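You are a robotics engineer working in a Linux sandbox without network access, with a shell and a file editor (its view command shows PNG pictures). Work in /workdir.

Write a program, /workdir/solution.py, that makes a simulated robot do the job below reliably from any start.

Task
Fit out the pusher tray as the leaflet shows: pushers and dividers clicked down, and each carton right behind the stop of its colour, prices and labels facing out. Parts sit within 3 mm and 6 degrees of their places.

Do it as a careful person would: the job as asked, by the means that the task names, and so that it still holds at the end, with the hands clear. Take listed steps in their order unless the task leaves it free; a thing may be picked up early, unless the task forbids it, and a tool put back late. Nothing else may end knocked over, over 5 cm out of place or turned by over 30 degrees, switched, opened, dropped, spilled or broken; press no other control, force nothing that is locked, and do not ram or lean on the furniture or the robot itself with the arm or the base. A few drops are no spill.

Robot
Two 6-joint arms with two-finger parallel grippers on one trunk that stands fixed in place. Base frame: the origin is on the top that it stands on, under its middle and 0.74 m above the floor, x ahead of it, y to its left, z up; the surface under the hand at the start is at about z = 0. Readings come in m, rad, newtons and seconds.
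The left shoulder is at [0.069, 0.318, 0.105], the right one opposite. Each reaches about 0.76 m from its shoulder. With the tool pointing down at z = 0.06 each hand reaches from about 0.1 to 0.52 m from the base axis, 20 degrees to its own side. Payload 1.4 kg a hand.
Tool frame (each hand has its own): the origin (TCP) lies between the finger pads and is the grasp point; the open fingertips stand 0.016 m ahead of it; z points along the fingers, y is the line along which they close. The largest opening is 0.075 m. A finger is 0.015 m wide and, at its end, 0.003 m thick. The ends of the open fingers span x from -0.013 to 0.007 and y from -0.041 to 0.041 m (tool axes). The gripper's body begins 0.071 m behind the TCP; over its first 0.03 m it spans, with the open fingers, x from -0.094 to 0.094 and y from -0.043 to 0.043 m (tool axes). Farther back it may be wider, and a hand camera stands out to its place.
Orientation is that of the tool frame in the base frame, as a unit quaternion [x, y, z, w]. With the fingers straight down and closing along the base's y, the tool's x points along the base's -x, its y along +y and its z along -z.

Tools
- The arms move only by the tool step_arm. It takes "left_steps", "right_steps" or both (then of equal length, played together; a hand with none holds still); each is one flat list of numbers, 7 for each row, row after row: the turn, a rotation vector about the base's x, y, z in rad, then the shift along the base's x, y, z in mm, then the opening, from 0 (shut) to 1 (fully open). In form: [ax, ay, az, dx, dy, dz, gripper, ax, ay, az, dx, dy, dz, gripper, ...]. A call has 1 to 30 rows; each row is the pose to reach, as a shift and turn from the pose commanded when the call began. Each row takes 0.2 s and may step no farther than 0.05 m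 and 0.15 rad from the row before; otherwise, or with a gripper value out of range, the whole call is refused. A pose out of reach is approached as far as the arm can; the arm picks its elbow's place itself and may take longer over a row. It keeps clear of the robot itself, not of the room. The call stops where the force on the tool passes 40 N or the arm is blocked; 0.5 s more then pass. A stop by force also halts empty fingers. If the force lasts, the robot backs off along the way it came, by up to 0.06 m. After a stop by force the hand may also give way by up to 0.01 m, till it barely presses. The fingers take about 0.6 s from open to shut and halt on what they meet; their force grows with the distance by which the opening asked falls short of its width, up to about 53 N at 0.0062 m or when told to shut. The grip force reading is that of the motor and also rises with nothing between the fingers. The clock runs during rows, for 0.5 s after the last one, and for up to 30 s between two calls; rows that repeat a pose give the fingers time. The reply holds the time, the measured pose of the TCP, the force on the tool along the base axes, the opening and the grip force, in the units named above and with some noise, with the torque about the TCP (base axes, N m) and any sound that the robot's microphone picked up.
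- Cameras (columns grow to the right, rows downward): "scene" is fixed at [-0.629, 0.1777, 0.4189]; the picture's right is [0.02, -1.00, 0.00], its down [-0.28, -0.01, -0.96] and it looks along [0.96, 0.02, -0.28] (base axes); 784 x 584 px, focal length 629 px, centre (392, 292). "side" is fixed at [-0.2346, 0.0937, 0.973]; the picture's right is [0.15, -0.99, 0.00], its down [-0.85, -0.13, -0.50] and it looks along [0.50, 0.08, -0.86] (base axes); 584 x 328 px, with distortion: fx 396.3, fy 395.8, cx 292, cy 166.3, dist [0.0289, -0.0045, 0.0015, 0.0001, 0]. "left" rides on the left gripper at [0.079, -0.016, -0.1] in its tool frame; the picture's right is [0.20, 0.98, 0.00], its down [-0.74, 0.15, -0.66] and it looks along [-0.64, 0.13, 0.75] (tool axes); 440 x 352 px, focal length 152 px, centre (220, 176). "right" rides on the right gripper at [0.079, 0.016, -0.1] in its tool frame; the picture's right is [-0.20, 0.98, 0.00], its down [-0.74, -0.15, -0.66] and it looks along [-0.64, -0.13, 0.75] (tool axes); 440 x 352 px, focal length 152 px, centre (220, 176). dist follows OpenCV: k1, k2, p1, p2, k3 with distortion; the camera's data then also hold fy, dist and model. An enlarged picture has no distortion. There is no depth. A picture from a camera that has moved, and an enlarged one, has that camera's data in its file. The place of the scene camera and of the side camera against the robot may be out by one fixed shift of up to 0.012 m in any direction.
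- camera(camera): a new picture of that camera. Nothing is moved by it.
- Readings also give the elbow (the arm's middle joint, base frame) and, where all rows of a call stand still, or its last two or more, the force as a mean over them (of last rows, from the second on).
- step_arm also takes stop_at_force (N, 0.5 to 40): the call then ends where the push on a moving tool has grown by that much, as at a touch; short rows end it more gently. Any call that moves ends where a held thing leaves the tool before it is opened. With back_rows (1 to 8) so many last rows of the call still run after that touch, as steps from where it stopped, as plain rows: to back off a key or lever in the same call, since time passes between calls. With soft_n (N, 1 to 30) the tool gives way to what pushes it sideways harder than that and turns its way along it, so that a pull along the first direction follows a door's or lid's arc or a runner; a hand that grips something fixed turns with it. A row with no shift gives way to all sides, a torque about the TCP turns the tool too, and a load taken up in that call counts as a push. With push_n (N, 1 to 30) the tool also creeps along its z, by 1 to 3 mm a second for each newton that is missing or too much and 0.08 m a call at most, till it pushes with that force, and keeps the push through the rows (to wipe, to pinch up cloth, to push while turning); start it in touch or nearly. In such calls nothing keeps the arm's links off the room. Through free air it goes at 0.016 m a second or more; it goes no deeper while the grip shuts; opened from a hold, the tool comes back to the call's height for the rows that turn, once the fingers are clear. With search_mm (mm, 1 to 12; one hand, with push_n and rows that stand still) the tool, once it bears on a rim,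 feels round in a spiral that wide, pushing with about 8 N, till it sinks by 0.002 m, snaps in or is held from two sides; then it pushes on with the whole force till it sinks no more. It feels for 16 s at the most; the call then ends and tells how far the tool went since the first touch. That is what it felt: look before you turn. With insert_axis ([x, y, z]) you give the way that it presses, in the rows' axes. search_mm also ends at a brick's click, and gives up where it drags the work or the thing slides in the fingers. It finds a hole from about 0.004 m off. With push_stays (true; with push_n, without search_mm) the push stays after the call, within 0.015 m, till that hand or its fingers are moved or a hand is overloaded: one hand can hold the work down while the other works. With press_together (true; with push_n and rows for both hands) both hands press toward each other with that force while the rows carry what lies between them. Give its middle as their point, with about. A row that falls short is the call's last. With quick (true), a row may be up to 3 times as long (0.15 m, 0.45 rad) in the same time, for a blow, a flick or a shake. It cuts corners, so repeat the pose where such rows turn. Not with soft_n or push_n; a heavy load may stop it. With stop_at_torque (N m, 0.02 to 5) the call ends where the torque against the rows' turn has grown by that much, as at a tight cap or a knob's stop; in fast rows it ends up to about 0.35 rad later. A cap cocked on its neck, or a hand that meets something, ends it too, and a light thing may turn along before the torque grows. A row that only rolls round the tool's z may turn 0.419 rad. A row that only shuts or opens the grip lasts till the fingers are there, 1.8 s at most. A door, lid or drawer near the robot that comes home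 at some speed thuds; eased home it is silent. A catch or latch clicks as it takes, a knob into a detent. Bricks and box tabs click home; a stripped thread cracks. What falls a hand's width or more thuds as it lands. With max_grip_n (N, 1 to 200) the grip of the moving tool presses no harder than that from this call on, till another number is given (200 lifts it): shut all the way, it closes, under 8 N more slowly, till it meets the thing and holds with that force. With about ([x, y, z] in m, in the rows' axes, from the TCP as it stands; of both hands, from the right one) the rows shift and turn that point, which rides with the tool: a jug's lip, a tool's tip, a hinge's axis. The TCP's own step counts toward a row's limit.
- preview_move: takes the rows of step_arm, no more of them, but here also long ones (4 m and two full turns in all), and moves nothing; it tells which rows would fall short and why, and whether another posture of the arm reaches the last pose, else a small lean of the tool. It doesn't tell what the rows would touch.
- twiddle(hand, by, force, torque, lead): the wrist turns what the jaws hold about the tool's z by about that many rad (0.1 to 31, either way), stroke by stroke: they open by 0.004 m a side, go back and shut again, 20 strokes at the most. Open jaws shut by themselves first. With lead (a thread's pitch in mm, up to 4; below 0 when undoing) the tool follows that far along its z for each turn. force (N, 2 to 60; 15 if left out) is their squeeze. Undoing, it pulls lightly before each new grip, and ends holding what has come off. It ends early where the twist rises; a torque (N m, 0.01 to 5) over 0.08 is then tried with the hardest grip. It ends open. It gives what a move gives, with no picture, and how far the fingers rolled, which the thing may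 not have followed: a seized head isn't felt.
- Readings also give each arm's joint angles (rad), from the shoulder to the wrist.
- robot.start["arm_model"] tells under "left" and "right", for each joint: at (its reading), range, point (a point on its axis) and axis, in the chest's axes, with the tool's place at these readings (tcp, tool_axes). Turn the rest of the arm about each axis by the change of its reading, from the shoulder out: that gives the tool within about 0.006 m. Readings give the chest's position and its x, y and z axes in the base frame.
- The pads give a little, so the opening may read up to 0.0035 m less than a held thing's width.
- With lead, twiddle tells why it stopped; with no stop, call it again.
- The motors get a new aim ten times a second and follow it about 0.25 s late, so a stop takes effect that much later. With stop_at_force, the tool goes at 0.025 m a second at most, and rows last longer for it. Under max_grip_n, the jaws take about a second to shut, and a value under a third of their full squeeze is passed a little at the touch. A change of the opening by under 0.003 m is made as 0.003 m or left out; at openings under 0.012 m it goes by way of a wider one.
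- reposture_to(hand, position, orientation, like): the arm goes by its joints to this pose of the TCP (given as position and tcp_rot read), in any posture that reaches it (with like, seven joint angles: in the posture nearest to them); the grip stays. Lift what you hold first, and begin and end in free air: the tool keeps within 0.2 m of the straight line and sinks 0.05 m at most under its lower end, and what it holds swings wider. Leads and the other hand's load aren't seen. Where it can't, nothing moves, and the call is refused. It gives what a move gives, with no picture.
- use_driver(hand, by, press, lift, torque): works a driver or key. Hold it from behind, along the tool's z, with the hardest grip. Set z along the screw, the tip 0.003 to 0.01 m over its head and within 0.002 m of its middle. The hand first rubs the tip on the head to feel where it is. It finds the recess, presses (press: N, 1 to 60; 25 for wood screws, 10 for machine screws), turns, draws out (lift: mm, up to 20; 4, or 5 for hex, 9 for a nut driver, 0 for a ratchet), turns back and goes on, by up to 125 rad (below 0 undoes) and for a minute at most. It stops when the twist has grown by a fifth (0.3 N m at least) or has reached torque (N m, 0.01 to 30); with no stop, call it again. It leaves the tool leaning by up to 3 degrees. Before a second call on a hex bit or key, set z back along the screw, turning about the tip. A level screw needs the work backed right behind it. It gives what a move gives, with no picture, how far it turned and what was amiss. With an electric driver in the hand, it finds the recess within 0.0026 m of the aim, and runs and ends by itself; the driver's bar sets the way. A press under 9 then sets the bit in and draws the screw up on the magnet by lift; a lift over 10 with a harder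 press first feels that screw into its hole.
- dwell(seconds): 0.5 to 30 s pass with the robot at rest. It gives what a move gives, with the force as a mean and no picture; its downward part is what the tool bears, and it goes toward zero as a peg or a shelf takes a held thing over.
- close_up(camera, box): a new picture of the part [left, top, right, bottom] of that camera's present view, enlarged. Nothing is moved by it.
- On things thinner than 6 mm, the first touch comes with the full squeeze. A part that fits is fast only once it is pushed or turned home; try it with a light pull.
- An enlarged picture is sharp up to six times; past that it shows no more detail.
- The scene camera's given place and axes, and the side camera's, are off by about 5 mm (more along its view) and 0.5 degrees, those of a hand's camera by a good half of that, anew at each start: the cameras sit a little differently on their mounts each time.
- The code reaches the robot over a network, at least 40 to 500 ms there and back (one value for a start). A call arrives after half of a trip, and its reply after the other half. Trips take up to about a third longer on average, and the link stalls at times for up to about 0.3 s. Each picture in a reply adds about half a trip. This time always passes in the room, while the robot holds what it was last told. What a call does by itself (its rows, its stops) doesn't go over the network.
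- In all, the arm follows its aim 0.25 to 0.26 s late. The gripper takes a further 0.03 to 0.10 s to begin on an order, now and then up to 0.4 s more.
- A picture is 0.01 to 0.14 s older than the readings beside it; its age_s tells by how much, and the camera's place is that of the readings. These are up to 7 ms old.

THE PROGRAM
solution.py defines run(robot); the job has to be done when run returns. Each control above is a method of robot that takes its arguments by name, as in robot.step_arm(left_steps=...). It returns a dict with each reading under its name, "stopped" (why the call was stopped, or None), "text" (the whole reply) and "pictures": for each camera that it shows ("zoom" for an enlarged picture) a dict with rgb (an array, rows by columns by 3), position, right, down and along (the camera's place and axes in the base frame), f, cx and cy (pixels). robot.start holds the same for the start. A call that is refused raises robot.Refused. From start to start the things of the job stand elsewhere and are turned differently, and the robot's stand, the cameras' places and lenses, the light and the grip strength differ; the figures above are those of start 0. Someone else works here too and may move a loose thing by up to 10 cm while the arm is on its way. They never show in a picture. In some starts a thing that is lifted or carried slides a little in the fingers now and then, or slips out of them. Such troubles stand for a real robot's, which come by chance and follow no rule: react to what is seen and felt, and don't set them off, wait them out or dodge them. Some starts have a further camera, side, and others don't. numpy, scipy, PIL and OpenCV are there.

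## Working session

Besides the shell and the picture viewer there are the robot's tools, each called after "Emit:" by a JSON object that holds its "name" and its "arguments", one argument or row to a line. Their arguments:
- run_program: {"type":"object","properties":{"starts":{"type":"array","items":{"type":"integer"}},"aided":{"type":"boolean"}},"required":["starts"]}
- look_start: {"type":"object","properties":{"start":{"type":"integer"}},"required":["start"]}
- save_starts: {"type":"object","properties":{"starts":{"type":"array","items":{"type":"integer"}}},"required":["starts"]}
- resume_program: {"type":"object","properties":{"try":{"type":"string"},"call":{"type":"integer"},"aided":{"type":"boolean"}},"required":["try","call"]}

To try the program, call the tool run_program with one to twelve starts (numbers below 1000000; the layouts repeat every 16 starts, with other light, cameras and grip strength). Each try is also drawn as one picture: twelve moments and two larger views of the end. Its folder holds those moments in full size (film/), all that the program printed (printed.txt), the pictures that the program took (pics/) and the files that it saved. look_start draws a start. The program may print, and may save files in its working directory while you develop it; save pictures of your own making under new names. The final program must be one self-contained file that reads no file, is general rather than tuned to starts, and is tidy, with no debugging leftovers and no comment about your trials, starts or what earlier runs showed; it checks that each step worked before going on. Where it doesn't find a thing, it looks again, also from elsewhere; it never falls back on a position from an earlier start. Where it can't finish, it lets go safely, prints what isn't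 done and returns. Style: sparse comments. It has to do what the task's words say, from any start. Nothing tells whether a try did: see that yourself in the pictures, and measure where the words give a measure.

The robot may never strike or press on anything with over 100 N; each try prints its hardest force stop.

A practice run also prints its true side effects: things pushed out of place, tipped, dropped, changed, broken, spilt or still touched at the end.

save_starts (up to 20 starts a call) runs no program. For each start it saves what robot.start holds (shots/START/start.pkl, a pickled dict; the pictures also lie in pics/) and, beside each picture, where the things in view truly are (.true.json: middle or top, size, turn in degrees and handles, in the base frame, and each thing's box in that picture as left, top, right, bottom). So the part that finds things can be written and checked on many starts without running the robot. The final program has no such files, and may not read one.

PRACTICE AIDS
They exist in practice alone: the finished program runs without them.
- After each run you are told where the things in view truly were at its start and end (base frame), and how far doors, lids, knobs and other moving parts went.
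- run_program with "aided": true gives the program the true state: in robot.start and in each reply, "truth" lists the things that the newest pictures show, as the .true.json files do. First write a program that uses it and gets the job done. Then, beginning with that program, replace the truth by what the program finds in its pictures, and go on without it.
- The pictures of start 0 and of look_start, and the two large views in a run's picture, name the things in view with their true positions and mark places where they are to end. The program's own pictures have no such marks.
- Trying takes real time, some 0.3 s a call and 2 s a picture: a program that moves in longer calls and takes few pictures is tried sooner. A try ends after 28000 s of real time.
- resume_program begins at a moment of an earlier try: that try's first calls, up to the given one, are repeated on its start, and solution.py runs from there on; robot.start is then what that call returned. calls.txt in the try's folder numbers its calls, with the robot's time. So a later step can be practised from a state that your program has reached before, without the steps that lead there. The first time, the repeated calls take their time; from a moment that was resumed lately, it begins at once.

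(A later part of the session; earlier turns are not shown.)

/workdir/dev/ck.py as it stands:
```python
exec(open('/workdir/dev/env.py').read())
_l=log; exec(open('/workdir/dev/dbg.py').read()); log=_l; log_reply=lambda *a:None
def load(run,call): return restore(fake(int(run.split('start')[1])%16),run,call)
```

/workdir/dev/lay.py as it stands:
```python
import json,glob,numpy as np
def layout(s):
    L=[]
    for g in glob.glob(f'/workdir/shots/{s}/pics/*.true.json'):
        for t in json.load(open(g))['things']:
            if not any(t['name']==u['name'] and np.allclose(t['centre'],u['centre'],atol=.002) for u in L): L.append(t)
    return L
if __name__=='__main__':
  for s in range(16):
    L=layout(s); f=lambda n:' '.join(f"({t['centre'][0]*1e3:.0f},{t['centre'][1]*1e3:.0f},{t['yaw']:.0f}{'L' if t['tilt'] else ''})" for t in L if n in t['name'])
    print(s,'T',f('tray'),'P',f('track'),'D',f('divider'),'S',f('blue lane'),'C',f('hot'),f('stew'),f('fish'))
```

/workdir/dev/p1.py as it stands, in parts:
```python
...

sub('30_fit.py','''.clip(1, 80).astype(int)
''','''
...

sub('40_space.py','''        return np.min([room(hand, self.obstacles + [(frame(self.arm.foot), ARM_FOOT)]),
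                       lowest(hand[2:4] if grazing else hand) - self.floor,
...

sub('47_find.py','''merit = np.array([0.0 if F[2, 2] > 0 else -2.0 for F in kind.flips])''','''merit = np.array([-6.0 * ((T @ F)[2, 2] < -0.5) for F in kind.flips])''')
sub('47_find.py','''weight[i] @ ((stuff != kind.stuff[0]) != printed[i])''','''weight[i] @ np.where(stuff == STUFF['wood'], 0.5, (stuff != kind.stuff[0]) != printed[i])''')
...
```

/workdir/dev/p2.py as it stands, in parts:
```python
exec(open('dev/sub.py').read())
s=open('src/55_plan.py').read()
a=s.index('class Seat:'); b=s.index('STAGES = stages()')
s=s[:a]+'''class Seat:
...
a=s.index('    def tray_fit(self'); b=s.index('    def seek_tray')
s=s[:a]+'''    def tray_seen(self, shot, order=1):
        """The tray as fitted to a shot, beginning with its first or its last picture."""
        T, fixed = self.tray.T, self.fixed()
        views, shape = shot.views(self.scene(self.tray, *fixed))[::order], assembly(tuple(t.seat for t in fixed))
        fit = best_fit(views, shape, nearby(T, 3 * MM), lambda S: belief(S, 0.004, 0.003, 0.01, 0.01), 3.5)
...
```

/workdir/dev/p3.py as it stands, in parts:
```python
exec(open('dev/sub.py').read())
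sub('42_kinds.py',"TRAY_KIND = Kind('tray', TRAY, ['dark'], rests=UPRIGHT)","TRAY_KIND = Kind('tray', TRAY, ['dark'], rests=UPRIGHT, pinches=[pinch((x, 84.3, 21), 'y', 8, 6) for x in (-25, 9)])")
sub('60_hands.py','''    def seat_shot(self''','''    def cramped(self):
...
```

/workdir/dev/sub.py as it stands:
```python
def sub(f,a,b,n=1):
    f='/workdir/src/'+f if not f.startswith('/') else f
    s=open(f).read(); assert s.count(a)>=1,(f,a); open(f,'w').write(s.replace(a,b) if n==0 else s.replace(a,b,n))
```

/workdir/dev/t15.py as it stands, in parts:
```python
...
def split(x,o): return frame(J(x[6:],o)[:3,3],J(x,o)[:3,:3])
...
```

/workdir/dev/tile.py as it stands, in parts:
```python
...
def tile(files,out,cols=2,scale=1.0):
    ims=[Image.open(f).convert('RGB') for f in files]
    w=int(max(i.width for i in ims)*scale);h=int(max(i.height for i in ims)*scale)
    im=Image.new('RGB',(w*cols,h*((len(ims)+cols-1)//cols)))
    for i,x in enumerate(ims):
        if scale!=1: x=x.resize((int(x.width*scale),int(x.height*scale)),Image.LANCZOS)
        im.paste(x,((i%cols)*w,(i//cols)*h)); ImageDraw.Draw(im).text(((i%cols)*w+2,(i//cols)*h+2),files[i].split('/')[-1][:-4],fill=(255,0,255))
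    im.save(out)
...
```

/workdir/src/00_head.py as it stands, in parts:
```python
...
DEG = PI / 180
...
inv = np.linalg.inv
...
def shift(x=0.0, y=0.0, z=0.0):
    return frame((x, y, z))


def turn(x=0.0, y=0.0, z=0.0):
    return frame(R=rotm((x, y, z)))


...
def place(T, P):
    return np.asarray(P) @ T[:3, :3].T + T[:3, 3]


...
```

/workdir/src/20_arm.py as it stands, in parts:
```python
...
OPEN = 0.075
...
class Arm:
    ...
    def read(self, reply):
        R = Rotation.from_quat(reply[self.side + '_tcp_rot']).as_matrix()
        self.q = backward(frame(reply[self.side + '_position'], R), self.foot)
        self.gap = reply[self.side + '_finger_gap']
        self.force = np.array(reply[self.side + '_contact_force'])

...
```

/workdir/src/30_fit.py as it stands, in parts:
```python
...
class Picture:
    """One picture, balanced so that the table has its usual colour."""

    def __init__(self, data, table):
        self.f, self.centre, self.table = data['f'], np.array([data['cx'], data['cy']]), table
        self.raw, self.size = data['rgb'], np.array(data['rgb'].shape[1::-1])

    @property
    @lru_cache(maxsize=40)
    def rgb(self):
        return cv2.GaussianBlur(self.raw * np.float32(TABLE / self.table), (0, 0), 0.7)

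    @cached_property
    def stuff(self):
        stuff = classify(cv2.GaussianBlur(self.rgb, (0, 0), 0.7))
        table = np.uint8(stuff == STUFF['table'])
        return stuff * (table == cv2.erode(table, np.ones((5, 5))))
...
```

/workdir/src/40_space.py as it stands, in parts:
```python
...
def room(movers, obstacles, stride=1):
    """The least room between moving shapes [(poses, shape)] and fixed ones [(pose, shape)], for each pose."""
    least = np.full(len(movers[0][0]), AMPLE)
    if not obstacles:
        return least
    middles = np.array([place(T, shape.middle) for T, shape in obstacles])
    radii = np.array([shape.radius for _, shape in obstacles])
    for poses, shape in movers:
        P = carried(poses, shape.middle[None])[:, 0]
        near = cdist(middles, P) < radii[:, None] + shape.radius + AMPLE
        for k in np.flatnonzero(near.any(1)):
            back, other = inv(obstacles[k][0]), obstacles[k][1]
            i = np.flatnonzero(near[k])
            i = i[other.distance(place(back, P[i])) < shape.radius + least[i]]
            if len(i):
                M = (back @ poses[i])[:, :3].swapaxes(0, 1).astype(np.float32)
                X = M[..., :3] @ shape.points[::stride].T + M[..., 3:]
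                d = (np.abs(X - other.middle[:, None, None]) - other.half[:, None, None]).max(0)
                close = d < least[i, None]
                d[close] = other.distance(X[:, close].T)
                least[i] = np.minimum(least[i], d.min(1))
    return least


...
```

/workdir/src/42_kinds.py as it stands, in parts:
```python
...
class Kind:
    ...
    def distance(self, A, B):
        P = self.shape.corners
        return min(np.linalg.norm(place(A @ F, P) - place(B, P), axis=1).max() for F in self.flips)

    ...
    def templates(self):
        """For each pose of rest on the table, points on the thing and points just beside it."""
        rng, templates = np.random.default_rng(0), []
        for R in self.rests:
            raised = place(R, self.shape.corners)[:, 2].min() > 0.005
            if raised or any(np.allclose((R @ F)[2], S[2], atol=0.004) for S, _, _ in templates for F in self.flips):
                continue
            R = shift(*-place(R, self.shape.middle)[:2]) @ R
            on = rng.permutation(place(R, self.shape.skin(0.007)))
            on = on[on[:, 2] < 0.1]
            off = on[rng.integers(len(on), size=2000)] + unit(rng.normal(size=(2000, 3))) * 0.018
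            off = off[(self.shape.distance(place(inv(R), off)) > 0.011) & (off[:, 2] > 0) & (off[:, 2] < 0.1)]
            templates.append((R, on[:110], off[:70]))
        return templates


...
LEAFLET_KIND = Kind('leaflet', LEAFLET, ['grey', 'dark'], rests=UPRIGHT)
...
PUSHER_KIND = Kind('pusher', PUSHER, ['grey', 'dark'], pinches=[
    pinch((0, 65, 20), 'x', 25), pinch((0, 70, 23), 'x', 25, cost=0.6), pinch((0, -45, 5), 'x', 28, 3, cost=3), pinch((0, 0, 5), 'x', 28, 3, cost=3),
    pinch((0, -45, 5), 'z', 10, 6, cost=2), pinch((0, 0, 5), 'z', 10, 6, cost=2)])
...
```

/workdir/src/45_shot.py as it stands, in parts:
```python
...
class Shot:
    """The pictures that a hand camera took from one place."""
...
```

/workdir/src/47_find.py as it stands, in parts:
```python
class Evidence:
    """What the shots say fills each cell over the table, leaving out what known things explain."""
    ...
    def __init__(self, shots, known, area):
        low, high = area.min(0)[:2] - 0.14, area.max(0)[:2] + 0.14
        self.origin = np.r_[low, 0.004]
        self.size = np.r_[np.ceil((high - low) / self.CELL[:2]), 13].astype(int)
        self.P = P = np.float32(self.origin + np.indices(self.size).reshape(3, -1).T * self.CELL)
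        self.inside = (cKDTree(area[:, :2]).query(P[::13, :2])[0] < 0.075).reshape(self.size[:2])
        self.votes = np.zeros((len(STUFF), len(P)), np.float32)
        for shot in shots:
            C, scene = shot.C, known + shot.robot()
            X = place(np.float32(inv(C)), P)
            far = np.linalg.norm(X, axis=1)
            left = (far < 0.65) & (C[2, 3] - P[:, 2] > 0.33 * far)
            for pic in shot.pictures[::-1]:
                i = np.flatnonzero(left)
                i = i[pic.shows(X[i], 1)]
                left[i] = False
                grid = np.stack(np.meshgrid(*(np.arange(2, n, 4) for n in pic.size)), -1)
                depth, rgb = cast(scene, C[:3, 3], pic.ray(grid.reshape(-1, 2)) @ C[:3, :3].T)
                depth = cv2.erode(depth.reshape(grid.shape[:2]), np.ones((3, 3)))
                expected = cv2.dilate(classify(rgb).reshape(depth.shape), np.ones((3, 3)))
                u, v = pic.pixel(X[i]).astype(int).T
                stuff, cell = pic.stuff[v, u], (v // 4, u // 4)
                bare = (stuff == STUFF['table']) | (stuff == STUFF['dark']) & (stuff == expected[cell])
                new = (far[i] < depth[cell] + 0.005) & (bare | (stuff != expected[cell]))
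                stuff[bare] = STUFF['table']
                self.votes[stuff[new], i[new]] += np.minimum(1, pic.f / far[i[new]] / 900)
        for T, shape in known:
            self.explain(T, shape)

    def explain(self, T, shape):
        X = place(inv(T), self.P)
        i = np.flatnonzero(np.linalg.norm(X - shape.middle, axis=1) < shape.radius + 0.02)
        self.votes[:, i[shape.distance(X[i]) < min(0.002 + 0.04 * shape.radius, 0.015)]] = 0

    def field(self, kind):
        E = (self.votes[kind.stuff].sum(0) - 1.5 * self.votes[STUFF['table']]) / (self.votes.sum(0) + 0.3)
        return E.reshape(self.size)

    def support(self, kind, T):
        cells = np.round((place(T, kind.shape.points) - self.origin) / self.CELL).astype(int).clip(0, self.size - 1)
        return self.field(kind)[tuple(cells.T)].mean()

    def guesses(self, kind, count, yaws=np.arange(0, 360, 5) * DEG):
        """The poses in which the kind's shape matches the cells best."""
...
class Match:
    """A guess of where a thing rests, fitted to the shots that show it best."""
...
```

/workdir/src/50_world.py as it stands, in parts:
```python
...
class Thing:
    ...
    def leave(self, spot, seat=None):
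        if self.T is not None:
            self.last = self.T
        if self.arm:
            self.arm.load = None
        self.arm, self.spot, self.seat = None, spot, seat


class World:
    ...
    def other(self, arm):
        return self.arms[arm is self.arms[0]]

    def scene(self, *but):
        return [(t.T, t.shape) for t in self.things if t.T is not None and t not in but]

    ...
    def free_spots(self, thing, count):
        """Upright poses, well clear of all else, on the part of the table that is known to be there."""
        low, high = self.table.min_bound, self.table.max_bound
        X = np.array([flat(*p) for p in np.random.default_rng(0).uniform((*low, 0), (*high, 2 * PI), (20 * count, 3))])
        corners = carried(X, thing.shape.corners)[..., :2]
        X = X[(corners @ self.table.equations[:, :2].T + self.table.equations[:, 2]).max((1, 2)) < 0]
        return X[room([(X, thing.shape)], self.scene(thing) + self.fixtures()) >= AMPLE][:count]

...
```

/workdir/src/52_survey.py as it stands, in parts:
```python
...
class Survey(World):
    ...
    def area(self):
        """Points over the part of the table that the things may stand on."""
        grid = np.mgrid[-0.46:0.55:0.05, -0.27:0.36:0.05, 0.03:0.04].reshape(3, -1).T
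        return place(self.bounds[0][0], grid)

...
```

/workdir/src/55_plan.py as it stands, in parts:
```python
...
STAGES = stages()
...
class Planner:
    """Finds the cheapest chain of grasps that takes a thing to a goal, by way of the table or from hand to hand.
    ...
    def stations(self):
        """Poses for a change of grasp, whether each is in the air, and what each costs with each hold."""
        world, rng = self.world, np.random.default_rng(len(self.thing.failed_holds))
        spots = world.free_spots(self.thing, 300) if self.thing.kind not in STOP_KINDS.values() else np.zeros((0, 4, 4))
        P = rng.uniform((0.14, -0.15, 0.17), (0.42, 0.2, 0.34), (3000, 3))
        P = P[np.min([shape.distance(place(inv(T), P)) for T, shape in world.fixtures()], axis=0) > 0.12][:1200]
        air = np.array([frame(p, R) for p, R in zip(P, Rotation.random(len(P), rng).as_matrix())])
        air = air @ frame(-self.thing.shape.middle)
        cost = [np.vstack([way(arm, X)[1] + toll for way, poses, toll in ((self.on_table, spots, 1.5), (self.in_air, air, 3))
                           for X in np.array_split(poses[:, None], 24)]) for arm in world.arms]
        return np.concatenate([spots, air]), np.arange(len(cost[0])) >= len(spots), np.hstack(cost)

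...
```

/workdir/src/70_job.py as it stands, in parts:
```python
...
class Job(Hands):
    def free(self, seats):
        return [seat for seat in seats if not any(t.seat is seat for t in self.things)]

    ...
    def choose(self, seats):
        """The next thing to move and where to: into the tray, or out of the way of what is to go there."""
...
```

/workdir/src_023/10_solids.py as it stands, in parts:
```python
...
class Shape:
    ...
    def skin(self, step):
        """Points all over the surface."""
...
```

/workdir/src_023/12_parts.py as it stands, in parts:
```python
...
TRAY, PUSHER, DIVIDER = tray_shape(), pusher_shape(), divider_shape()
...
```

```bash
cd /workdir && sed -n 93,135p runs/026_start37/log.txt | cut -c1-260; python3 - <<'E'
import json
p=None
for l in open('/workdir/runs/026_start37/truth.jsonl'):
    c,T=json.loads(l)
    if 200<c<300: print(c,[(t['centre'],t.get('yaw'),t.get('tilt')) for t in T if 'track' in t['name']])
E
```

```text
 376 c226 STEP pusher [359.6  14.7   0. ] 1.4 l[0,63,28 w25 t15] 0
 381 c230    confirm pusher 0.90 144 [-1.1  0.3  1.  -0.  -0.3  0.1]
 381 c230    review red carton 0.00 0 0.0
 381 c230    review pusher 0.56 103 1.7
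 385 c231    settle 0 [ 0.8  0.9  3.  -0.5  0.2  0.1] 1.6
 388 c232    creep [ 0.3 -0.3  0.5] [-0.  -0.2 -0. ] lag [ 0.3 -0.3  0.5] [ 0.1 -0.2  0. ]
 390 c233    shut gap 25.2 [ 1.  -1.2  0.7]
 397 c235    reply left [-0.1  1.  -0.3] stopped in row 9 (left hand): the held thing left the tool; the commanded pose is now the measured one  
 397 c235 TROUBLE the left arm did not get to the end of its move
 397 c235 CK
 437 c266    review red carton 0.77 111 2.2
 437 c266    review pusher 0.74 269 2.9
 439 c266 find 0 pusher ('0.25', 445, array([459.8, -20.8,  17.2]), array([1., 0., 0.]))
 455 c274 find 1 pusher ('0.29', 315, array([460.6, -20.3,  17.2]), array([1., 0., 0.]))
 465 c280 find 2 pusher ('0.35', 289, array([456.3, -21.1,  17.2]), array([1., 0., 0.]))
 475 c286 find 3 pusher ('0.31', 292, array([455.4, -19.7,  17.2]), array([1., 0., 0.]))
 520 c333    review red carton 0.73 106 1.0
 520 c333    review blue carton 0.56 137 3.5
 520 c333    review pusher 0.75 246 2.4
 522 c333 find 0 pusher ('0.42', 444, array([383. , -16.2,  12.9]), array([-0.9,  0. ,  0.4]))
 545 c342 find 1 pusher ('0.32', 343, array([381.9, -16.4,  12.9]), array([-0.9,  0. ,  0.4]))
 559 c349 find 2 pusher ('0.20', 313, array([377.1, -34.4,  17.2]), array([1., 0., 0.]))
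 573 c355 find 3 pusher ('0.26', 339, array([462.3, -22.4,  17.2]), array([1., 0., 0.]))
 678 c464    review stop holder 0.35 429 3.2
 678 c464    review red carton 0.64 109 1.8
 678 c464    review green carton 0.64 131 1.0
 678 c464    review blue carton 0.64 148 0.8
 678 c464    review red stop 0.60 59 1.5
 678 c464    review green stop 0.44 79 0.7
 678 c464    review blue stop 0.66 81 1.0
 678 c464    review pusher 0.75 264 3.1
 678 c464    review divider 0.68 241 1.6
 678 c464    review divider 0.69 256 1.1
 678 c464    review divider 0.73 236 0.4
 678 c464    review divider 0.78 228 1.6
 683 c464 find 0 pusher ('0.24', 430, array([462.4, -21.6,  17.2]), array([1., 0., 0.]))
 708 c473 find 1 pusher ('0.30', 312, array([459. , -20.1,  17.2]), array([1., 0., 0.]))
 724 c479 find 2 pusher ('0.34', 289, array([456. , -20.9,  17.2]), array([1., 0., 0.]))
 743 c485 find 3 pusher ('0.32', 290, array([454.8, -19.6,  17.2]), array([1., 0., 0.]))
 744 c485 STEP pusher [388.1  81.3   0. ] 2.9 l[0,63,28 w25 t15] 0
 754 c491    confirm pusher 0.90 147 [-0.8  0.8  0.3 -0.  -0.1 -0. ]
 760 c493    settle 1 [ 2.8  4.   5.2 -1.   0.6  0.4] 4.8
 763 c494    creep [1.6 1.6 4.6] [-0.1 -0.4  0. ] lag [1.6 1.6 4.6] [-1.1  1.  -0.7]
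201 [([0.388, 0.082, 0.017], -78.0, 0), ([0.359, 0.015, 0.017], -90.0, 0), ([0.255, 0.317, 0.046], -97.0, 0)]
214 [([0.388, 0.082, 0.017], -78.0, 0), ([0.359, 0.015, 0.017], -90.0, 0), ([0.254, 0.317, 0.031], -97.0, 1)]
229 [([0.388, 0.082, 0.017], -78.0, 0), ([0.359, 0.015, 0.017], -90.0, 0), ([0.254, 0.317, 0.029], -97.0, 0)]
241 [([0.388, 0.082, 0.017], -78.0, 0), ([0.381, -0.029, 0.017], -6.0, 90), ([0.254, 0.317, 0.029], -97.0, 0)]
246 [([0.388, 0.082, 0.017], -78.0, 0), ([0.381, -0.029, 0.017], -6.0, 90), ([0.254, 0.317, 0.029], -97.0, 0)]
250 [([0.388, 0.082, 0.017], -78.0, 0), ([0.381, -0.029, 0.017], -6.0, 90), ([0.254, 0.317, 0.029], -97.0, 0)]
256 [([0.388, 0.082, 0.017], -78.0, 0), ([0.381, -0.029, 0.017], -6.0, 90), ([0.254, 0.317, 0.029], -97.0, 0)]
260 [([0.388, 0.082, 0.017], -78.0, 0), ([0.381, -0.029, 0.017], -6.0, 90), ([0.254, 0.317, 0.029], -97.0, 0)]
264 [([0.388, 0.082, 0.017], -78.0, 0), ([0.381, -0.029, 0.017], -6.0, 90), ([0.254, 0.317, 0.029], -97.0, 0)]
270 [([0.388, 0.082, 0.017], -78.0, 0), ([0.381, -0.029, 0.017], -6.0, 90), ([0.254, 0.317, 0.029], -97.0, 0)]
273 [([0.388, 0.082, 0.017], -78.0, 0), ([0.381, -0.029, 0.017], -6.0, 90), ([0.254, 0.317, 0.029], -97.0, 0)]
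276 [([0.388, 0.082, 0.017], -78.0, 0), ([0.381, -0.029, 0.017], -6.0, 90), ([0.254, 0.317, 0.029], -97.0, 0)]
279 [([0.388, 0.082, 0.017], -78.0, 0), ([0.381, -0.029, 0.017], -6.0, 90), ([0.254, 0.317, 0.029], -97.0, 0)]
282 [([0.388, 0.082, 0.017], -78.0, 0), ([0.381, -0.029, 0.017], -6.0, 90), ([0.254, 0.317, 0.029], -97.0, 0)]
285 [([0.388, 0.082, 0.017], -78.0, 0), ([0.381, -0.029, 0.017], -6.0, 90), ([0.254, 0.317, 0.029], -97.0, 0)]
288 [([0.388, 0.082, 0.017], -78.0, 0), ([0.381, -0.029, 0.017], -6.0, 90), ([0.254, 0.317, 0.029], -97.0, 0)]
292 [([0.388, 0.082, 0.017], -78.0, 0), ([0.381, -0.029, 0.017], -6.0, 90), ([0.254, 0.317, 0.029], -97.0, 0)]
296 [([0.388, 0.082, 0.017], -78.0, 0), ([0.381, -0.029, 0.017], -6.0, 90), ([0.254, 0.317, 0.029], -97.0, 0)]
```

```bash
cd /workdir && grep -h -E "reply" runs/026_*/log.txt | grep -v -i -E "snap|click" | cut -c1-330; echo; sed -n 139,156p runs/026_start48/log.txt | cut -c1-200; sed -n 360,376p runs/026_start48/log.txt | cut -c1-200
```

```text
 397 c235    reply left [-0.1  1.  -0.3] stopped in row 9 (left hand): the held thing left the tool; the commanded pose is now the measured one  
 578 c280    reply right [-0.2  0.3 -0.5] stopped in row 12 (right hand): the held thing left the tool; the commanded pose is now the measured one  
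 670 c337    reply left [-0.1 -0.6  0.4] stopped in row 12 (left hand): the held thing left the tool; the commanded pose is now the measured one  
1505 c665    reply left [-0.9  0.   3.7] stopped in row 19 (left hand): the force on the tool passed its limit at 40 N (the readings are from after the stop); the commanded pose is now the measured one  
1010 c491    reply left [-0.1  2.3  2.4] stopped in row 4 (left hand): the arm was blocked; the commanded pose is now the measured one  

 643 c325 STEP pusher [ 160.6 -130.8    0. ] 0.8 l[0,63,28 w25 t15] 0
 654 c331    confirm pusher 0.85 136 [ 2.7 -2.8  7.6  0.  -0.8  0. ]
 654 c331    review red carton 0.00 0 0.0
 657 c332    settle 0 [-0.4  0.3 -1.3 -0.2 -0.3  0.1] 0.6
 660 c333    creep [ 0.3  0.8 -4.3] [-0.5  0.1  0.1] lag [ 0.3  0.8 -4.3] [-0.1  1.1 -0.7]
 661 c334    creep [ 0.1 -0.2 -2. ] [-0.4 -0.   0. ] lag [ 0.3  0.3 -4.6] [-1.   1.1 -1. ]
 663 c335    shut gap 25.2 [-0.3  1.   0.3]
 670 c337    reply left [-0.1 -0.6  0.4] stopped in row 12 (left hand): the held thing left the tool; the commanded pose is now the measured one  
 670 c337 TROUBLE the left arm did not get to the end of its move
 670 c337 CK
 685 c352 find 0 leaflet None
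 685 c352 find 0 pusher ('0.66', 359, array([ 155.5, -144.6,    0. ]), array([0., 0., 1.]))
 685 c352 find 1 leaflet None
 685 c352 find 2 leaflet None
 686 c352 find 3 leaflet None
 686 c352 refine pusher [-0.1 -0.   0.   0.   0.   0.1] 9
 687 c352 STEP pusher [ 155.6 -145.1    0. ] 4.8 l[0,63,28 w25 t15] 0
 701 c358    confirm pusher 0.84 157 [ 1.5 -3.   8.3  0.  -0.9  0. ]
1458 c651 STEP green stop held 0.2 l[2,-1,40 w4 t15] 0
1477 c656    tray left 0.68 511 [-0.   0.3 -0.8 -0.4 -0.1 -0.1]
1479 c658    tray right 0.67 416 [-2.1 -2.8 -0.9 -0.3  0.1  0.6]
1479 c658    grip 0.57 131 [-0.5 -0.3  1.5  0.1  0.2 -0.2] gap 3.0
1479 c658    facing True 2.6
1486 c659    settle 0 [-0.9  0.7 -1.8 -0.2 -0.2 -0.1] 1.3
1487 c661    tray left 0.68 433 [-0.3  0.2 -0.8 -0.5 -0.4  0.1]
1489 c663    tray right 0.70 471 [-2.1 -2.8 -1.1 -0.4  0.   0.6]
1490 c663    grip 0.52 93 [ 0.6  0.3 -0.2 -0.1  0.1  0. ] gap 3.0
1490 c663    facing True 1.1
1498 c664    settle 0 [ 0.5  0.5  0.7 -0.1 -0.1  0.1] 0.7
1505 c665    reply left [-0.9  0.   3.7] stopped in row 19 (left hand): the force on the tool passed its limit at 40 N (the readings are from after the stop); the commanded pose is now the measured on
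1505 c665 TROUBLE the left arm did not get to the end of its move
1505 c665 CK
1512 c667 STEP green stop held 2.3 l[2,-1,39 w4 t14] 0
1535 c674    tray left 0.68 532 [ 0.1  0.4 -0.9 -0.4 -0.2 -0.1]
1537 c676    tray right 0.69 422 [-2.4 -3.  -0.7 -0.3  0.2  0.6]
```

```bash
cd /workdir && cat dev/env.py; ls runs/026_start37/pics | sed -n 150,200p | tr '\n' ' '; sed -n 236,268p runs/026_start37/calls.txt | cut -c1-150; du -sh runs; df -h /workdir | tail -1; ls dev
```

```text
import glob,os,sys,types
exec(''.join(open(f).read() for f in sorted(glob.glob('/workdir/src/*.py'))))
exec(open('/workdir/dev/util.py').read()); exec(open('/workdir/dev/lay.py').read().split("if __name__")[0])
U=np.array([1e3]*3+[1/DEG]*3)
def log(*a): print(*a)
def log_reply(*a): pass
def fake(s):
    r=types.SimpleNamespace(); r.start=pickle.load(open(f'/workdir/shots/{s}/start.pkl','rb')); return r
def wire(im,pic,C,scene,k=1,col=(255,0,255)):
    for T,sh in scene:
        M=inv(C)@T
        for e in sh.edges:
            X=place(M,e[:6].reshape(2,3))
            if (X[:,2]>.02).all():
                a,b=np.round((pic.pixel(X)*k-.5)*8).astype(int); cv2.line(im,tuple(a),tuple(b),col,1,cv2.LINE_AA,3)
    return im
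def tpose(t):
    T=flat(*t['centre'][:2],t['yaw']*DEG,t['foot_top_z'][0])
    return T@shift(y=.004) if 'tray' in t['name'] else T
RUNS={int(d.split('start')[1]):d for d in sorted(glob.glob('/workdir/runs/01[56]_start*'))}
def shape_of(n):
    for k,s in(('tray',TRAY),('track',PUSHER),('divider',DIVIDER),('red lane',STOPS['red']),('green lane',STOPS['green']),('blue lane',STOPS['blue']),('hot',CARTONS['red']),('stew',CARTONS['green']),('fish',CARTONS['blue'])):
        if k in n: return s
def world(s,trim=True):
    D=pickle.load(open(RUNS[s]+'/data.pkl','rb')); r=fake(s%16); w=World(r); side={a.side:a for a in w.arms}
    for a,t in zip(w.arms,D['trim']):
        a.trim=t*trim; a.mount=None
    for d in D['shots']:
        (k,q,g),(k2,q2,g2)=d['postures']; a,b=side[k],side[k2]
        a.mount=inv(frame(a.foot)@forward(q)[3])@camera_pose(d['raw'][0])
    for d in D['shots']:
        (k,q,g),(k2,q2,g2)=d['postures']; a,b=side[k],side[k2]; a.q,a.gap,b.q,b.gap=q,g,q2,g2
        sh=Shot(a,b,d['raw'][0]); sh.pictures+=[Picture(z,sh.wide.table) for z in d['raw'][1:]]; w.shots.append(sh)
    L=layout(s%16); w.trayT=D['tray']; w.fix=D['tray']@inv(tpose(next(t for t in L if 'tray' in t['name'])))
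    w.truth=[(t['name'],w.fix@tpose(t),shape_of(t['name']),t['tilt']) for t in L if shape_of(t['name'])]
    w.truth.append(('holder',next(T for n,T,_,_ in w.truth if 'blue lane' in n)@shift(z=-.012),HOLDER,0))
    return w
1026_left.png 1027_zoom.json 1027_zoom.png 1028_zoom.json 1028_zoom.png 1031_left.json 1031_left.png 1032_zoom.json 1032_zoom.png 1033_zoom.json 1033_zoom.png 1036_left.json 1036_left.png 1037_zoom.json 1037_zoom.png 1038_zoom.json 1038_zoom.png 1040_left.json 1040_left.png 1041_zoom.json 1041_zoom.png 1042_zoom.json 1042_zoom.png 1045_left.json 1045_left.png 1046_zoom.json 1046_zoom.png 1047_zoom.json 1047_zoom.png 1049_left.json 1049_left.png 104_right.json 104_right.png 1050_zoom.json 1050_zoom.png 1051_zoom.json 1051_zoom.png 1054_left.json 1054_left.png 1055_zoom.json 1055_zoom.png 1056_zoom.json 1056_zoom.png 1058_left.json 1058_left.png 1059_zoom.json 1059_zoom.png 105_zoom.json 105_zoom.png 1060_zoom.json 1060_zoom.png 236 479.7 s step_arm
237 480.7 s step_arm
238 487.3 s step_arm
239 489.9 s step_arm
240 496.5 s step_arm
241 496.6 s camera
242 496.7 s close_up
243 496.8 s close_up
244 503.5 s step_arm
245 504.5 s step_arm
246 504.5 s camera
247 504.6 s close_up
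248 504.8 s close_up
249 509.4 s step_arm
250 509.5 s camera
251 509.6 s close_up
252 509.7 s close_up
253 514.1 s step_arm
254 520.8 s step_arm
255 522.4 s step_arm
256 522.4 s camera
257 522.5 s close_up
258 522.7 s close_up
259 528.9 s step_arm
260 529.0 s camera
261 529.1 s close_up
262 529.2 s close_up
263 533.7 s step_arm
264 533.7 s camera
265 533.9 s close_up
266 534.0 s close_up
267 544.4 s step_arm
268 545.5 s step_arm
2.2G	runs
/dev/vda        252G  3.7G   78G   5% /
C7.pkl
b.sh
base0.py
build.sh
c0.py
cal7.pkl
cal7b.pkl
ck.py
dbg.py
dims.py
e1.py
e2.py
e3.py
e4.py
env.py
found16.pkl
found17.pkl
found23.pkl
found25.pkl
found26.pkl
found28.pkl
found3.pkl
found30.pkl
found31.pkl
kin0.py
lay.py
leaflets.pkl
m.py
names.py
p1.py
p2.py
p3.py
plot.py
pshapes.py
r0.py
rect.py
s13above.pkl
s13cal.pkl
s13d.pkl
s13d1.pkl
s13p1.pkl
s13s.pkl
s13s1.pkl
sub.py
t1.py
t10.py
t11.py
t12.py
t13.py
t14.py
t15.py
t2.py
t20.py
t21.py
t22.py
t23.py
t24.py
t25.py
t26.py
t27.py
t3.py
t30.py
t31.py
t32.py
t33.py
t34.py
t35.py
t36.py
t37.py
t38.py
t39.py
t4.py
t40.py
t41.py
t42.py
t43.py
t44.py
t45.py
t5.py
t6.py
t7.py
t8.py
t9.py
tile.py
tt.py
util.py
vis0.py
x0.py
x1.py
```

```bash
cd /workdir && cat dev/tile.py; cat dev/t45.py; ls runs/026_start37/pics | grep -E '^(24|25|26)[0-9]_.*png' | tr '\n' ' '; cat runs/026_start37/pics/241_left.json | head -c 600; ls runs/026_start37/ck
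```

```text
import sys,glob
from PIL import Image, ImageDraw
def tile(files,out,cols=2,scale=1.0):
    ims=[Image.open(f).convert('RGB') for f in files]
    w=int(max(i.width for i in ims)*scale);h=int(max(i.height for i in ims)*scale)
    im=Image.new('RGB',(w*cols,h*((len(ims)+cols-1)//cols)))
    for i,x in enumerate(ims):
        if scale!=1: x=x.resize((int(x.width*scale),int(x.height*scale)),Image.LANCZOS)
        im.paste(x,((i%cols)*w,(i//cols)*h)); ImageDraw.Draw(im).text(((i%cols)*w+2,(i//cols)*h+2),files[i].split('/')[-1][:-4],fill=(255,0,255))
    im.save(out)
if __name__=='__main__':
    tile(sys.argv[4:],sys.argv[1],int(sys.argv[2]),float(sys.argv[3]))
exec(open('/workdir/dev/t31.py').read().replace("exec(open('/workdir/dev/t30.py').read())","exec(open('/workdir/dev/t30.py').read().replace('w=World(fake(s))','w=Job(fake(s))'))").replace('stages()[:k]','STAGES[:k]'))
np.set_printoptions(precision=2,suppress=True,linewidth=200)
for s in range(16):
    w=truth_world(s); fill(w,2); T0=w.tray.T.copy()
    print('==',s,'dist',np.array([np.linalg.norm((T0@x.at)[:2,3]-w.arms[0].foot[:2]) for x in STAGES[2]]))
    for dx,dy in ((0,0),(0,.03),(0,.042),(.02,.037),(-.02,.037),(0,.07)) if s in (5,7,15) else ((0,0),):
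        w.tray.spot.T=T0@shift(dx,dy); out=[]
        for st,k in ((STAGES[2],6),(STAGES[3],3)):
          for c in (0,1,2):
            t=w.things[k+c]; p=Planner(w,t,[st[c]]); f=p.ends[1].min(0); i=f.argmin(); out.append('%s%.1f(%d)'%(p.holds[i][0].side[0],f[i],(f<4).sum()))
        print('  ',dx,dy,*out)
248_left.png 249_zoom.png 250_zoom.png 265_left.png 266_zoom.png 0.pkl
1023.pkl
1271.pkl
1518.pkl
156.pkl
165.pkl
1762.pkl
182.pkl
195.pkl
2005.pkl
211.pkl
226.pkl
235.pkl
500.pkl
517.pkl
533.pkl
779.pklcat: runs/026_start37/pics/241_left.json: No such file or directory
```

```bash
cd /workdir && cat > dev/rep.py <<'E'
exec(open('/workdir/dev/ck.py').read())
import json
from PIL import Image
def picmap(run):
    d=f'/workdir/runs/{run}'
    calls=[int(l.split()[0]) for l in open(d+'/calls.txt') if l.split()[-1] in('camera','close_up')]
    files=sorted((f for f in os.listdir(d+'/pics') if f.endswith('png')),key=lambda f:int(f.split('_')[0]))
    files=files[len(files)-len(calls):]
    return {c:d+'/pics/'+f for c,f in zip(calls,files)}
def picdata(f):
    j=json.load(open(f[:-3]+'json')); j['rgb']=np.array(Image.open(f).convert('RGB')); return j
def shots_of(job,run,a,b,gap=None):
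    M=picmap(run); rec=np.loadtxt(f'/workdir/runs/{run}/rec.txt'); out=[]
    for c,f in M.items():
        if a<=c<=b:
            if 'zoom' in f:
                if out: out[-1].pictures.append(Picture(picdata(f),out[-1].wide.table))
            else:
                for arm in job.arms:
                    r=rec[(rec[:,0]<c)&(rec[:,1]==(arm.side=='left'))]
                    if len(r): arm.q=r[-1,8:14]
                    if gap: arm.gap=gap
                arm=job.arms['right' in f]; s=Shot(arm,job.other(arm),picdata(f)); s.call=c; out.append(s)
    return out
E
cat > dev/t46.py <<'E'
exec(open('/workdir/dev/rep.py').read())
exec(open('/workdir/dev/tile.py').read().split("if __name__")[0])
M=picmap('026_start37'); print([(c,f.split('/')[-1]) for c,f in M.items() if 228<c<290])
tile([M[c] for c in (241,246,250,256,260,264,270,273,274)],'/workdir/v/a.png',3,1)
for R in PUSHER_KIND.rests: print(R[2])
print(len(PUSHER_KIND.templates),[t[0][2] for t in PUSHER_KIND.templates])
E
python3 dev/t46.py
```

```text
[(229, '265_left.png'), (230, '266_zoom.png'), (241, '278_right.png'), (242, '279_zoom.png'), (243, '280_zoom.png'), (246, '283_right.png'), (247, '284_zoom.png'), (248, '285_zoom.png'), (250, '287_right.png'), (251, '288_zoom.png'), (252, '289_zoom.png'), (256, '294_left.png'), (257, '295_zoom.png'), (258, '296_zoom.png'), (260, '298_left.png'), (261, '299_zoom.png'), (262, '300_zoom.png'), (264, '302_left.png'), (265, '303_zoom.png'), (266, '304_zoom.png'), (270, '309_right.png'), (271, '310_zoom.png'), (273, '312_right.png'), (274, '313_zoom.png'), (276, '315_right.png'), (277, '316_zoom.png'), (279, '318_right.png'), (280, '319_zoom.png'), (282, '321_right.png'), (283, '322_zoom.png'), (285, '325_right.png'), (286, '326_zoom.png'), (288, '328_right.png'), (289,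 '329_zoom.png')]
[0. 0. 1. 0.]
[0.9 0.  0.4 0. ]
[-0.9  0.   0.4  0. ]
[1. 0. 0. 0.]
[-1.  0.  0.  0.]
[-0.  -0.7 -0.7  0.1]
[ 0.   0.4 -0.9  0. ]
7 [array([0., 0., 1., 0.]), array([0.9, 0. , 0.4, 0. ]), array([-0.9,  0. ,  0.4,  0. ]), array([1., 0., 0., 0.]), array([-1.,  0.,  0.,  0.]), array([ 0. , -0.7, -0.7,  0.1]), array([ 0. ,  0.4, -0.9,  0. ])]
```

View /workdir/v/a.png

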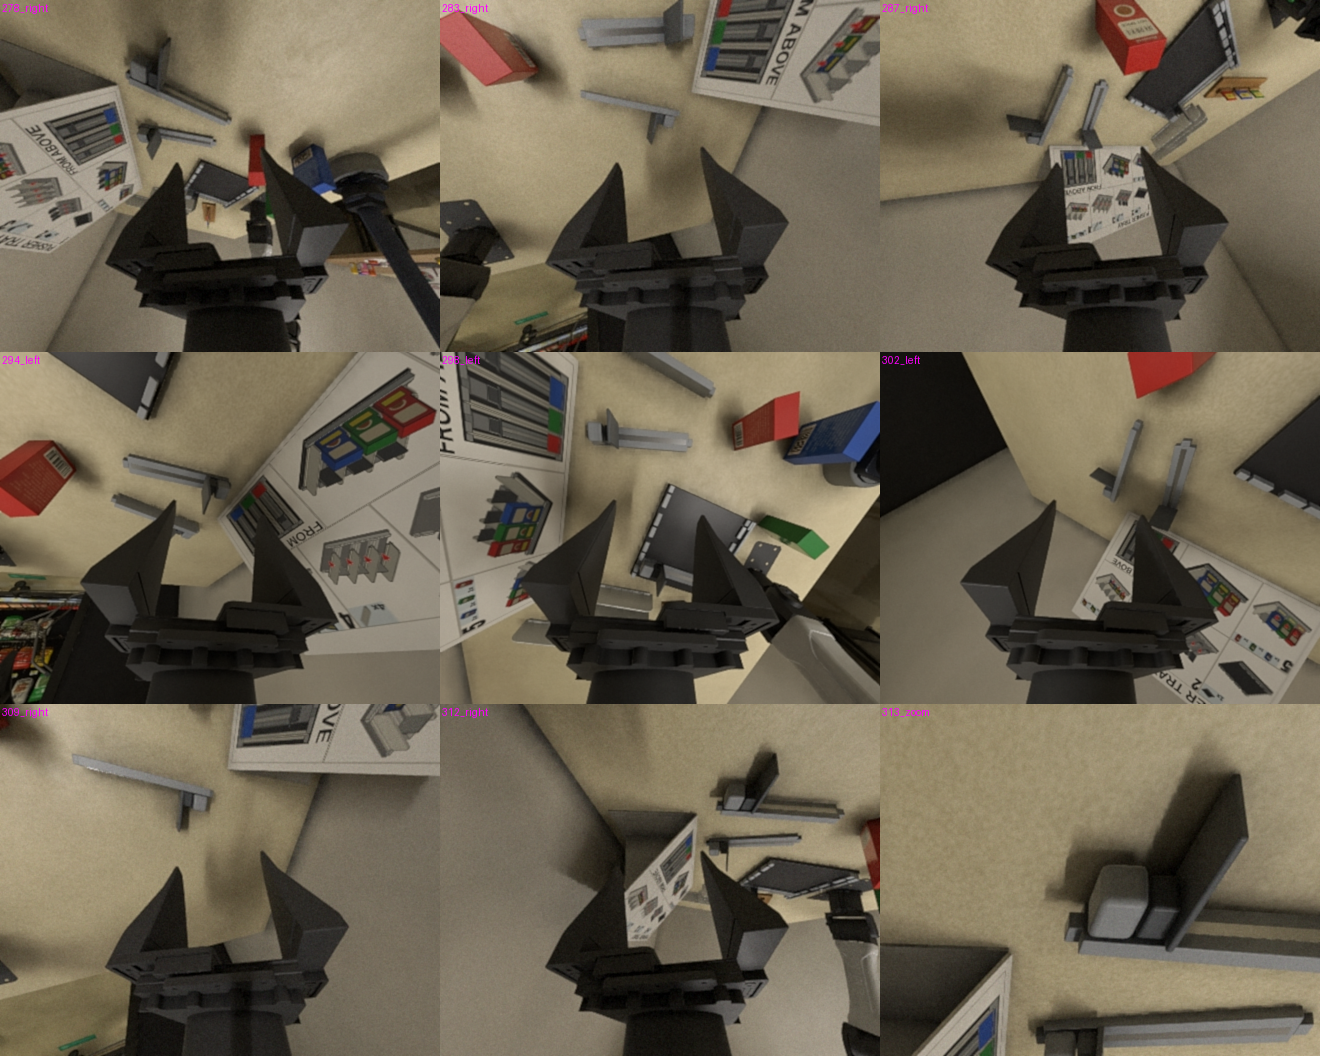

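```bash
cd /workdir && cat > dev/t46.py <<'E'
exec(open('/workdir/dev/rep.py').read())
np.set_printoptions(precision=2)
run='026_start37'; job=load(run,235)
for a in job.arms:
    if a.load: lost=a.load; a.load.leave(None)
shots=shots_of(job,run,240,266,OPEN)
P=job.area(); P=P[cdist(P[:,:2],[place(lost.last,lost.shape.middle)[:2]]).min(1)<.13]
print('last',place(lost.last,lost.shape.middle),len(P))
ev=Evidence(shots,job.scene()+job.bounds[:1],P)
for T in ev.guesses(PUSHER_KIND,12):
    m=Match(PUSHER_KIND,T,shots,job.scene()); print(place(T,PUSHER.middle)*1e3,T[2,:3],T[:2,1],'%.2f'%ev.support(PUSHER_KIND,T),'%.2f'%m.score)
for R in PUSHER_KIND.rests[3:5]:
  for sg in (1,-1):
    T=turn(z=(-6+90*sg)*DEG)@R; T=shift(*((0.381,-0.029)-place(T,(0,0,.017))[:2]))@T
    m=Match(PUSHER_KIND,T,shots,job.scene()); print('true?',place(T,PUSHER.middle)*1e3,T[2,:3],T[:2,1],'%.2f'%ev.support(PUSHER_KIND,T),'%.2f'%m.score,'%.2f'%ev.support(PUSHER_KIND,m.T))
E=ev.field(PUSHER_KIND); im=np.vstack([np.hstack([E[...,k] for k in r]) for r in ((0,1,2),(3,4,5))])
cv2.imwrite('/workdir/v/a.png',cv2.resize(np.uint8((im.clip(-1,1)+1)*127),None,fx=4,fy=4,interpolation=0))
E
python3 dev/t46.py
```

```text
last [0.36 0.02 0.14] 20
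[379.27 -19.87  35.  ] [0. 0. 1.] [ 0.97 -0.26] 0.33 0.16
[379.27 -24.87  35.  ] [0. 0. 1.] [ 1.   -0.09] 0.38 0.13
[379.27  -9.87  35.  ] [0. 0. 1.] [ 0.91 -0.42] 0.06 0.14
[389.27  -4.87  17.16] [1.   0.04 0.  ] [ 0.92 -0.39] 0.10 0.20
[454.27 -59.87  26.42] [0.92 0.   0.39] [-0.97  0.26] 0.03 0.15
[454.27 -59.87  17.16] [1.   0.04 0.  ] [-0.99  0.13] 0.01 0.25
[454.27 -64.87  17.16] [1.   0.04 0.  ] [-0.95  0.3 ] 0.00 0.23
[454.27 -64.87  26.42] [0.92 0.   0.39] [-0.91  0.42] -0.04 0.16
[509.27  95.13  52.63] [ 0.   -0.7  -0.72] [ 0.06 -0.71] 0.29 0.11
[504.27  90.13  15.73] [ 0.    0.44 -0.9 ] [ 0.08 -0.9 ] 0.11 0.13
[509.27  35.13  52.63] [ 0.   -0.7  -0.72] [-0.12  0.71] 0.07 0.15
[509.27  55.13  52.63] [ 0.   -0.7  -0.72] [-0.12  0.71] 0.23 0.14
true? [379.83 -46.96  17.16] [1.   0.04 0.  ] [-1.    0.06] 0.05 0.45 0.10
true? [382.17 -11.04  17.16] [1.   0.04 0.  ] [ 1.   -0.06] -0.35 0.15 -0.25
true? [383.59 -11.19  17.16] [-1.    0.04  0.  ] [-0.99  0.14] -0.35 0.13 -0.24
true? [378.41 -46.81  17.16] [-1.    0.04  0.  ] [ 0.99 -0.14] 0.67 0.73 0.69
```

```bash
cd /workdir && grep -h END runs/026_*/log.txt; free -m; nproc; cat /sys/fs/cgroup/memory.max /sys/fs/cgroup/memory.peak 2>/dev/null; python3 - <<'E'
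import resource
r=lambda s:print(s,resource.getrusage(resource.RUSAGE_SELF).ru_maxrss//1024)
import numpy; r('np')
import cv2; r('cv2')
import scipy.spatial, scipy.sparse.csgraph, scipy.spatial.transform, scipy.linalg; r('scipy')
exec(open('/workdir/dev/rep.py').read()); r('src')
run='026_start48'; job=load(run,230); r('job')
shots=shots_of(job,run,60,180,OPEN); r('shots %d'%len(shots))
ev=Evidence(shots,job.scene()[:1]+job.bounds[:1],job.area()); r('ev')
ev.guesses(PUSHER_KIND,12); r('guess')
del ev
job.choose(job.free(STAGES[0])); r('choose')
E
```

```text
3352 c2251 END 412 MB 474 s cpu
2704 c1098 END 451 MB 126 s cpu
1423 c538 END 385 MB 268 s cpu
1964 c886 END 480 MB 109 s cpu
1804 c813 END 467 MB 92 s cpu
               total        used        free      shared  buff/cache   available
Mem:            3984         302        3533          13         384        3682
Swap:              0           0           0
2
np 27
cv2 42
scipy 81
src 101
job 123
shots 29 140
ev 428
guess 428
choose 428
```

```bash
cd /workdir && cat > dev/t47.py <<'E'
import tracemalloc,resource,time
exec(open('/workdir/dev/rep.py').read())
run='026_start48'; job=load(run,230)
shots=shots_of(job,run,60,180,OPEN)
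tracemalloc.start()
def r(s): print(s,[x>>20 for x in tracemalloc.get_traced_memory()],resource.getrusage(resource.RUSAGE_SELF).ru_maxrss//1024,'%.1f'%time.process_time()); tracemalloc.reset_peak()
ev=Evidence(shots,[],job.area()); r('ev0 %s'%ev.size)
del ev
ev=Evidence(shots,job.scene()[:1]+job.bounds[:1],job.area()); r('ev')
for T,s in job.scene()[:3]+job.bounds: ev.explain(T,s); r('explain')
ev.guesses(PUSHER_KIND,12); r('guess')
ev.guesses(LEAFLET_KIND,12); r('guess')
del ev
job.choose(job.free(STAGES[0])); r('choose')
job.choose(job.free(STAGES[1])); r('choose')
Planner(job,job.things[-1],STAGES[1]).stations; r('stations')
job.free_spots(job.things[-1],400); r('spots')
E
python3 dev/t47.py
```

```text
ev0 [285 280  13] [126, 174] 339 7.2
ev [126, 250] 438 13.6
explain [126, 213] 438 13.7
explain [126, 213] 438 13.8
explain [126, 213] 438 13.8
explain [126, 229] 438 14.0
explain [126, 213] 438 14.0
guess [126, 147] 438 16.8
guess [126, 139] 438 17.0
choose [83, 182] 438 20.4
choose [83, 99] 438 21.4
stations [83, 193] 441 22.6
spots [83, 235] 480 23.0
```

```bash
cd /workdir && cp -r src src_026 && cat dev/sub.py && python3 - <<'E'
exec(open('dev/sub.py').read())
sub('30_fit.py','lru_cache(maxsize=40)','lru_cache(maxsize=16)')
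sub('47_find.py','''        self.P = P = np.float32(self.origin + np.indices(self.size).reshape(3, -1).T * self.CELL)
''','''        self.P = P = np.float32(self.origin) + np.indices(self.size, np.float32).reshape(3, -1).T * np.float32(self.CELL)
''')
sub('47_find.py','''        X = place(inv(T), self.P)
        i = np.flatnonzero(np.linalg.norm(X - shape.middle, axis=1) < shape.radius + 0.02)
        self.votes[:, i[shape.distance(X[i]) < min(0.002 + 0.04 * shape.radius, 0.015)]] = 0
''','''        corners = place(T, shape.corners)
        near = np.flatnonzero(((self.P > corners.min(0) - 0.02) & (self.P < corners.max(0) + 0.02)).all(1))
        for i in np.array_split(near, len(near) // 5000 + 1):
            self.votes[:, i[shape.distance(place(inv(T), self.P[i])) < min(0.002 + 0.04 * shape.radius, 0.015)]] = 0
''')
sub('40_space.py','''    if not obstacles:
        return least
''','''    if not obstacles:
        return least
    if len(least) > 400:
        return np.concatenate([room([(poses[k:k + 400], shape) for poses, shape in movers], obstacles, stride)
                               for k in range(0, len(least), 400)])
''')
sub('55_plan.py','np.array_split(poses[:, None], 24)','np.array_split(poses[:, None], 80)')
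sub('42_kinds.py','''            R = shift(*-place(R, self.shape.middle)[:2]) @ R
            on = rng.permutation(place(R, self.shape.skin(0.007)))
            on = on[on[:, 2] < 0.1]
''','''            on = rng.permutation(place(R, self.shape.skin(0.007)))
            on = on[on[:, 2] < 0.1]
            anchor = on[np.linalg.norm((on - on.mean(0))[:, :2], axis=1).argmin()] * (1, 1, 0)
            R, on = shift(*-anchor) @ R, on - anchor
''')
E
python3 dev/t47.py; python3 dev/t46.py
```

```text
def sub(f,a,b,n=1):
    f='/workdir/src/'+f if not f.startswith('/') else f
    s=open(f).read(); assert s.count(a)>=1,(f,a); open(f,'w').write(s.replace(a,b) if n==0 else s.replace(a,b,n))
ev0 [285 280  13] [83, 131] 301 7.4
ev [83, 133] 301 13.4
explain [83, 89] 301 13.4
explain [83, 89] 301 13.4
explain [83, 89] 301 13.4
explain [83, 92] 301 13.5
explain [83, 89] 301 13.5
guess [83, 105] 315 16.3
guess [84, 97] 315 16.5
choose [40, 96] 315 20.8
choose [40, 56] 315 22.1
stations [40, 73] 315 23.8
spots [40, 84] 315 24.1
last [0.36 0.02 0.14] 20
[377.8  -49.04  17.16] [-1.    0.04  0.  ] [ 1.   -0.04] 0.67 0.73
[377.28 -47.23  26.42] [-0.92  0.    0.39] [ 1.   -0.09] 0.63 0.36
[383.93 -49.94  17.16] [-1.    0.04  0.  ] [ 0.98 -0.21] 0.50 0.73
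[387.08   5.26  17.16] [1.   0.04 0.  ] [ 0.95 -0.3 ] 0.32 0.21
[487.47 -15.27  35.  ] [0. 0. 1.] [-0.94 -0.34] -0.04 0.10
[485.53  -7.25  35.  ] [0. 0. 1.] [-0.87 -0.5 ] 0.07 0.12
[494.89 -39.88  17.16] [1.   0.04 0.  ] [-0.98 -0.21] 0.00 0.11
[508.72  91.79  52.63] [ 0.   -0.7  -0.72] [-0.06 -0.71] 0.27 0.12
[509.46  53.56  52.63] [ 0.   -0.7  -0.72] [-0.12  0.71] 0.22 0.14
[506.44 112.37  15.73] [ 0.    0.44 -0.9 ] [ 0.08 -0.9 ] 0.21 0.13
[360.74  14.29  17.16] [-1.    0.04  0.  ] [-1.    0.04] -0.00 0.36
[506.9  156.26  52.63] [ 0.   -0.7  -0.72] [-0.12 -0.71] 0.19 0.12
true? [379.83 -46.96  17.16] [1.   0.04 0.  ] [-1.    0.06] 0.05 0.45 0.10
true? [382.17 -11.04  17.16] [1.   0.04 0.  ] [ 1.   -0.06] -0.35 0.15 -0.25
true? [383.59 -11.19  17.16] [-1.    0.04  0.  ] [-0.99  0.14] -0.35 0.13 -0.24
true? [378.41 -46.81  17.16] [-1.    0.04  0.  ] [ 0.99 -0.14] 0.67 0.73 0.69
```

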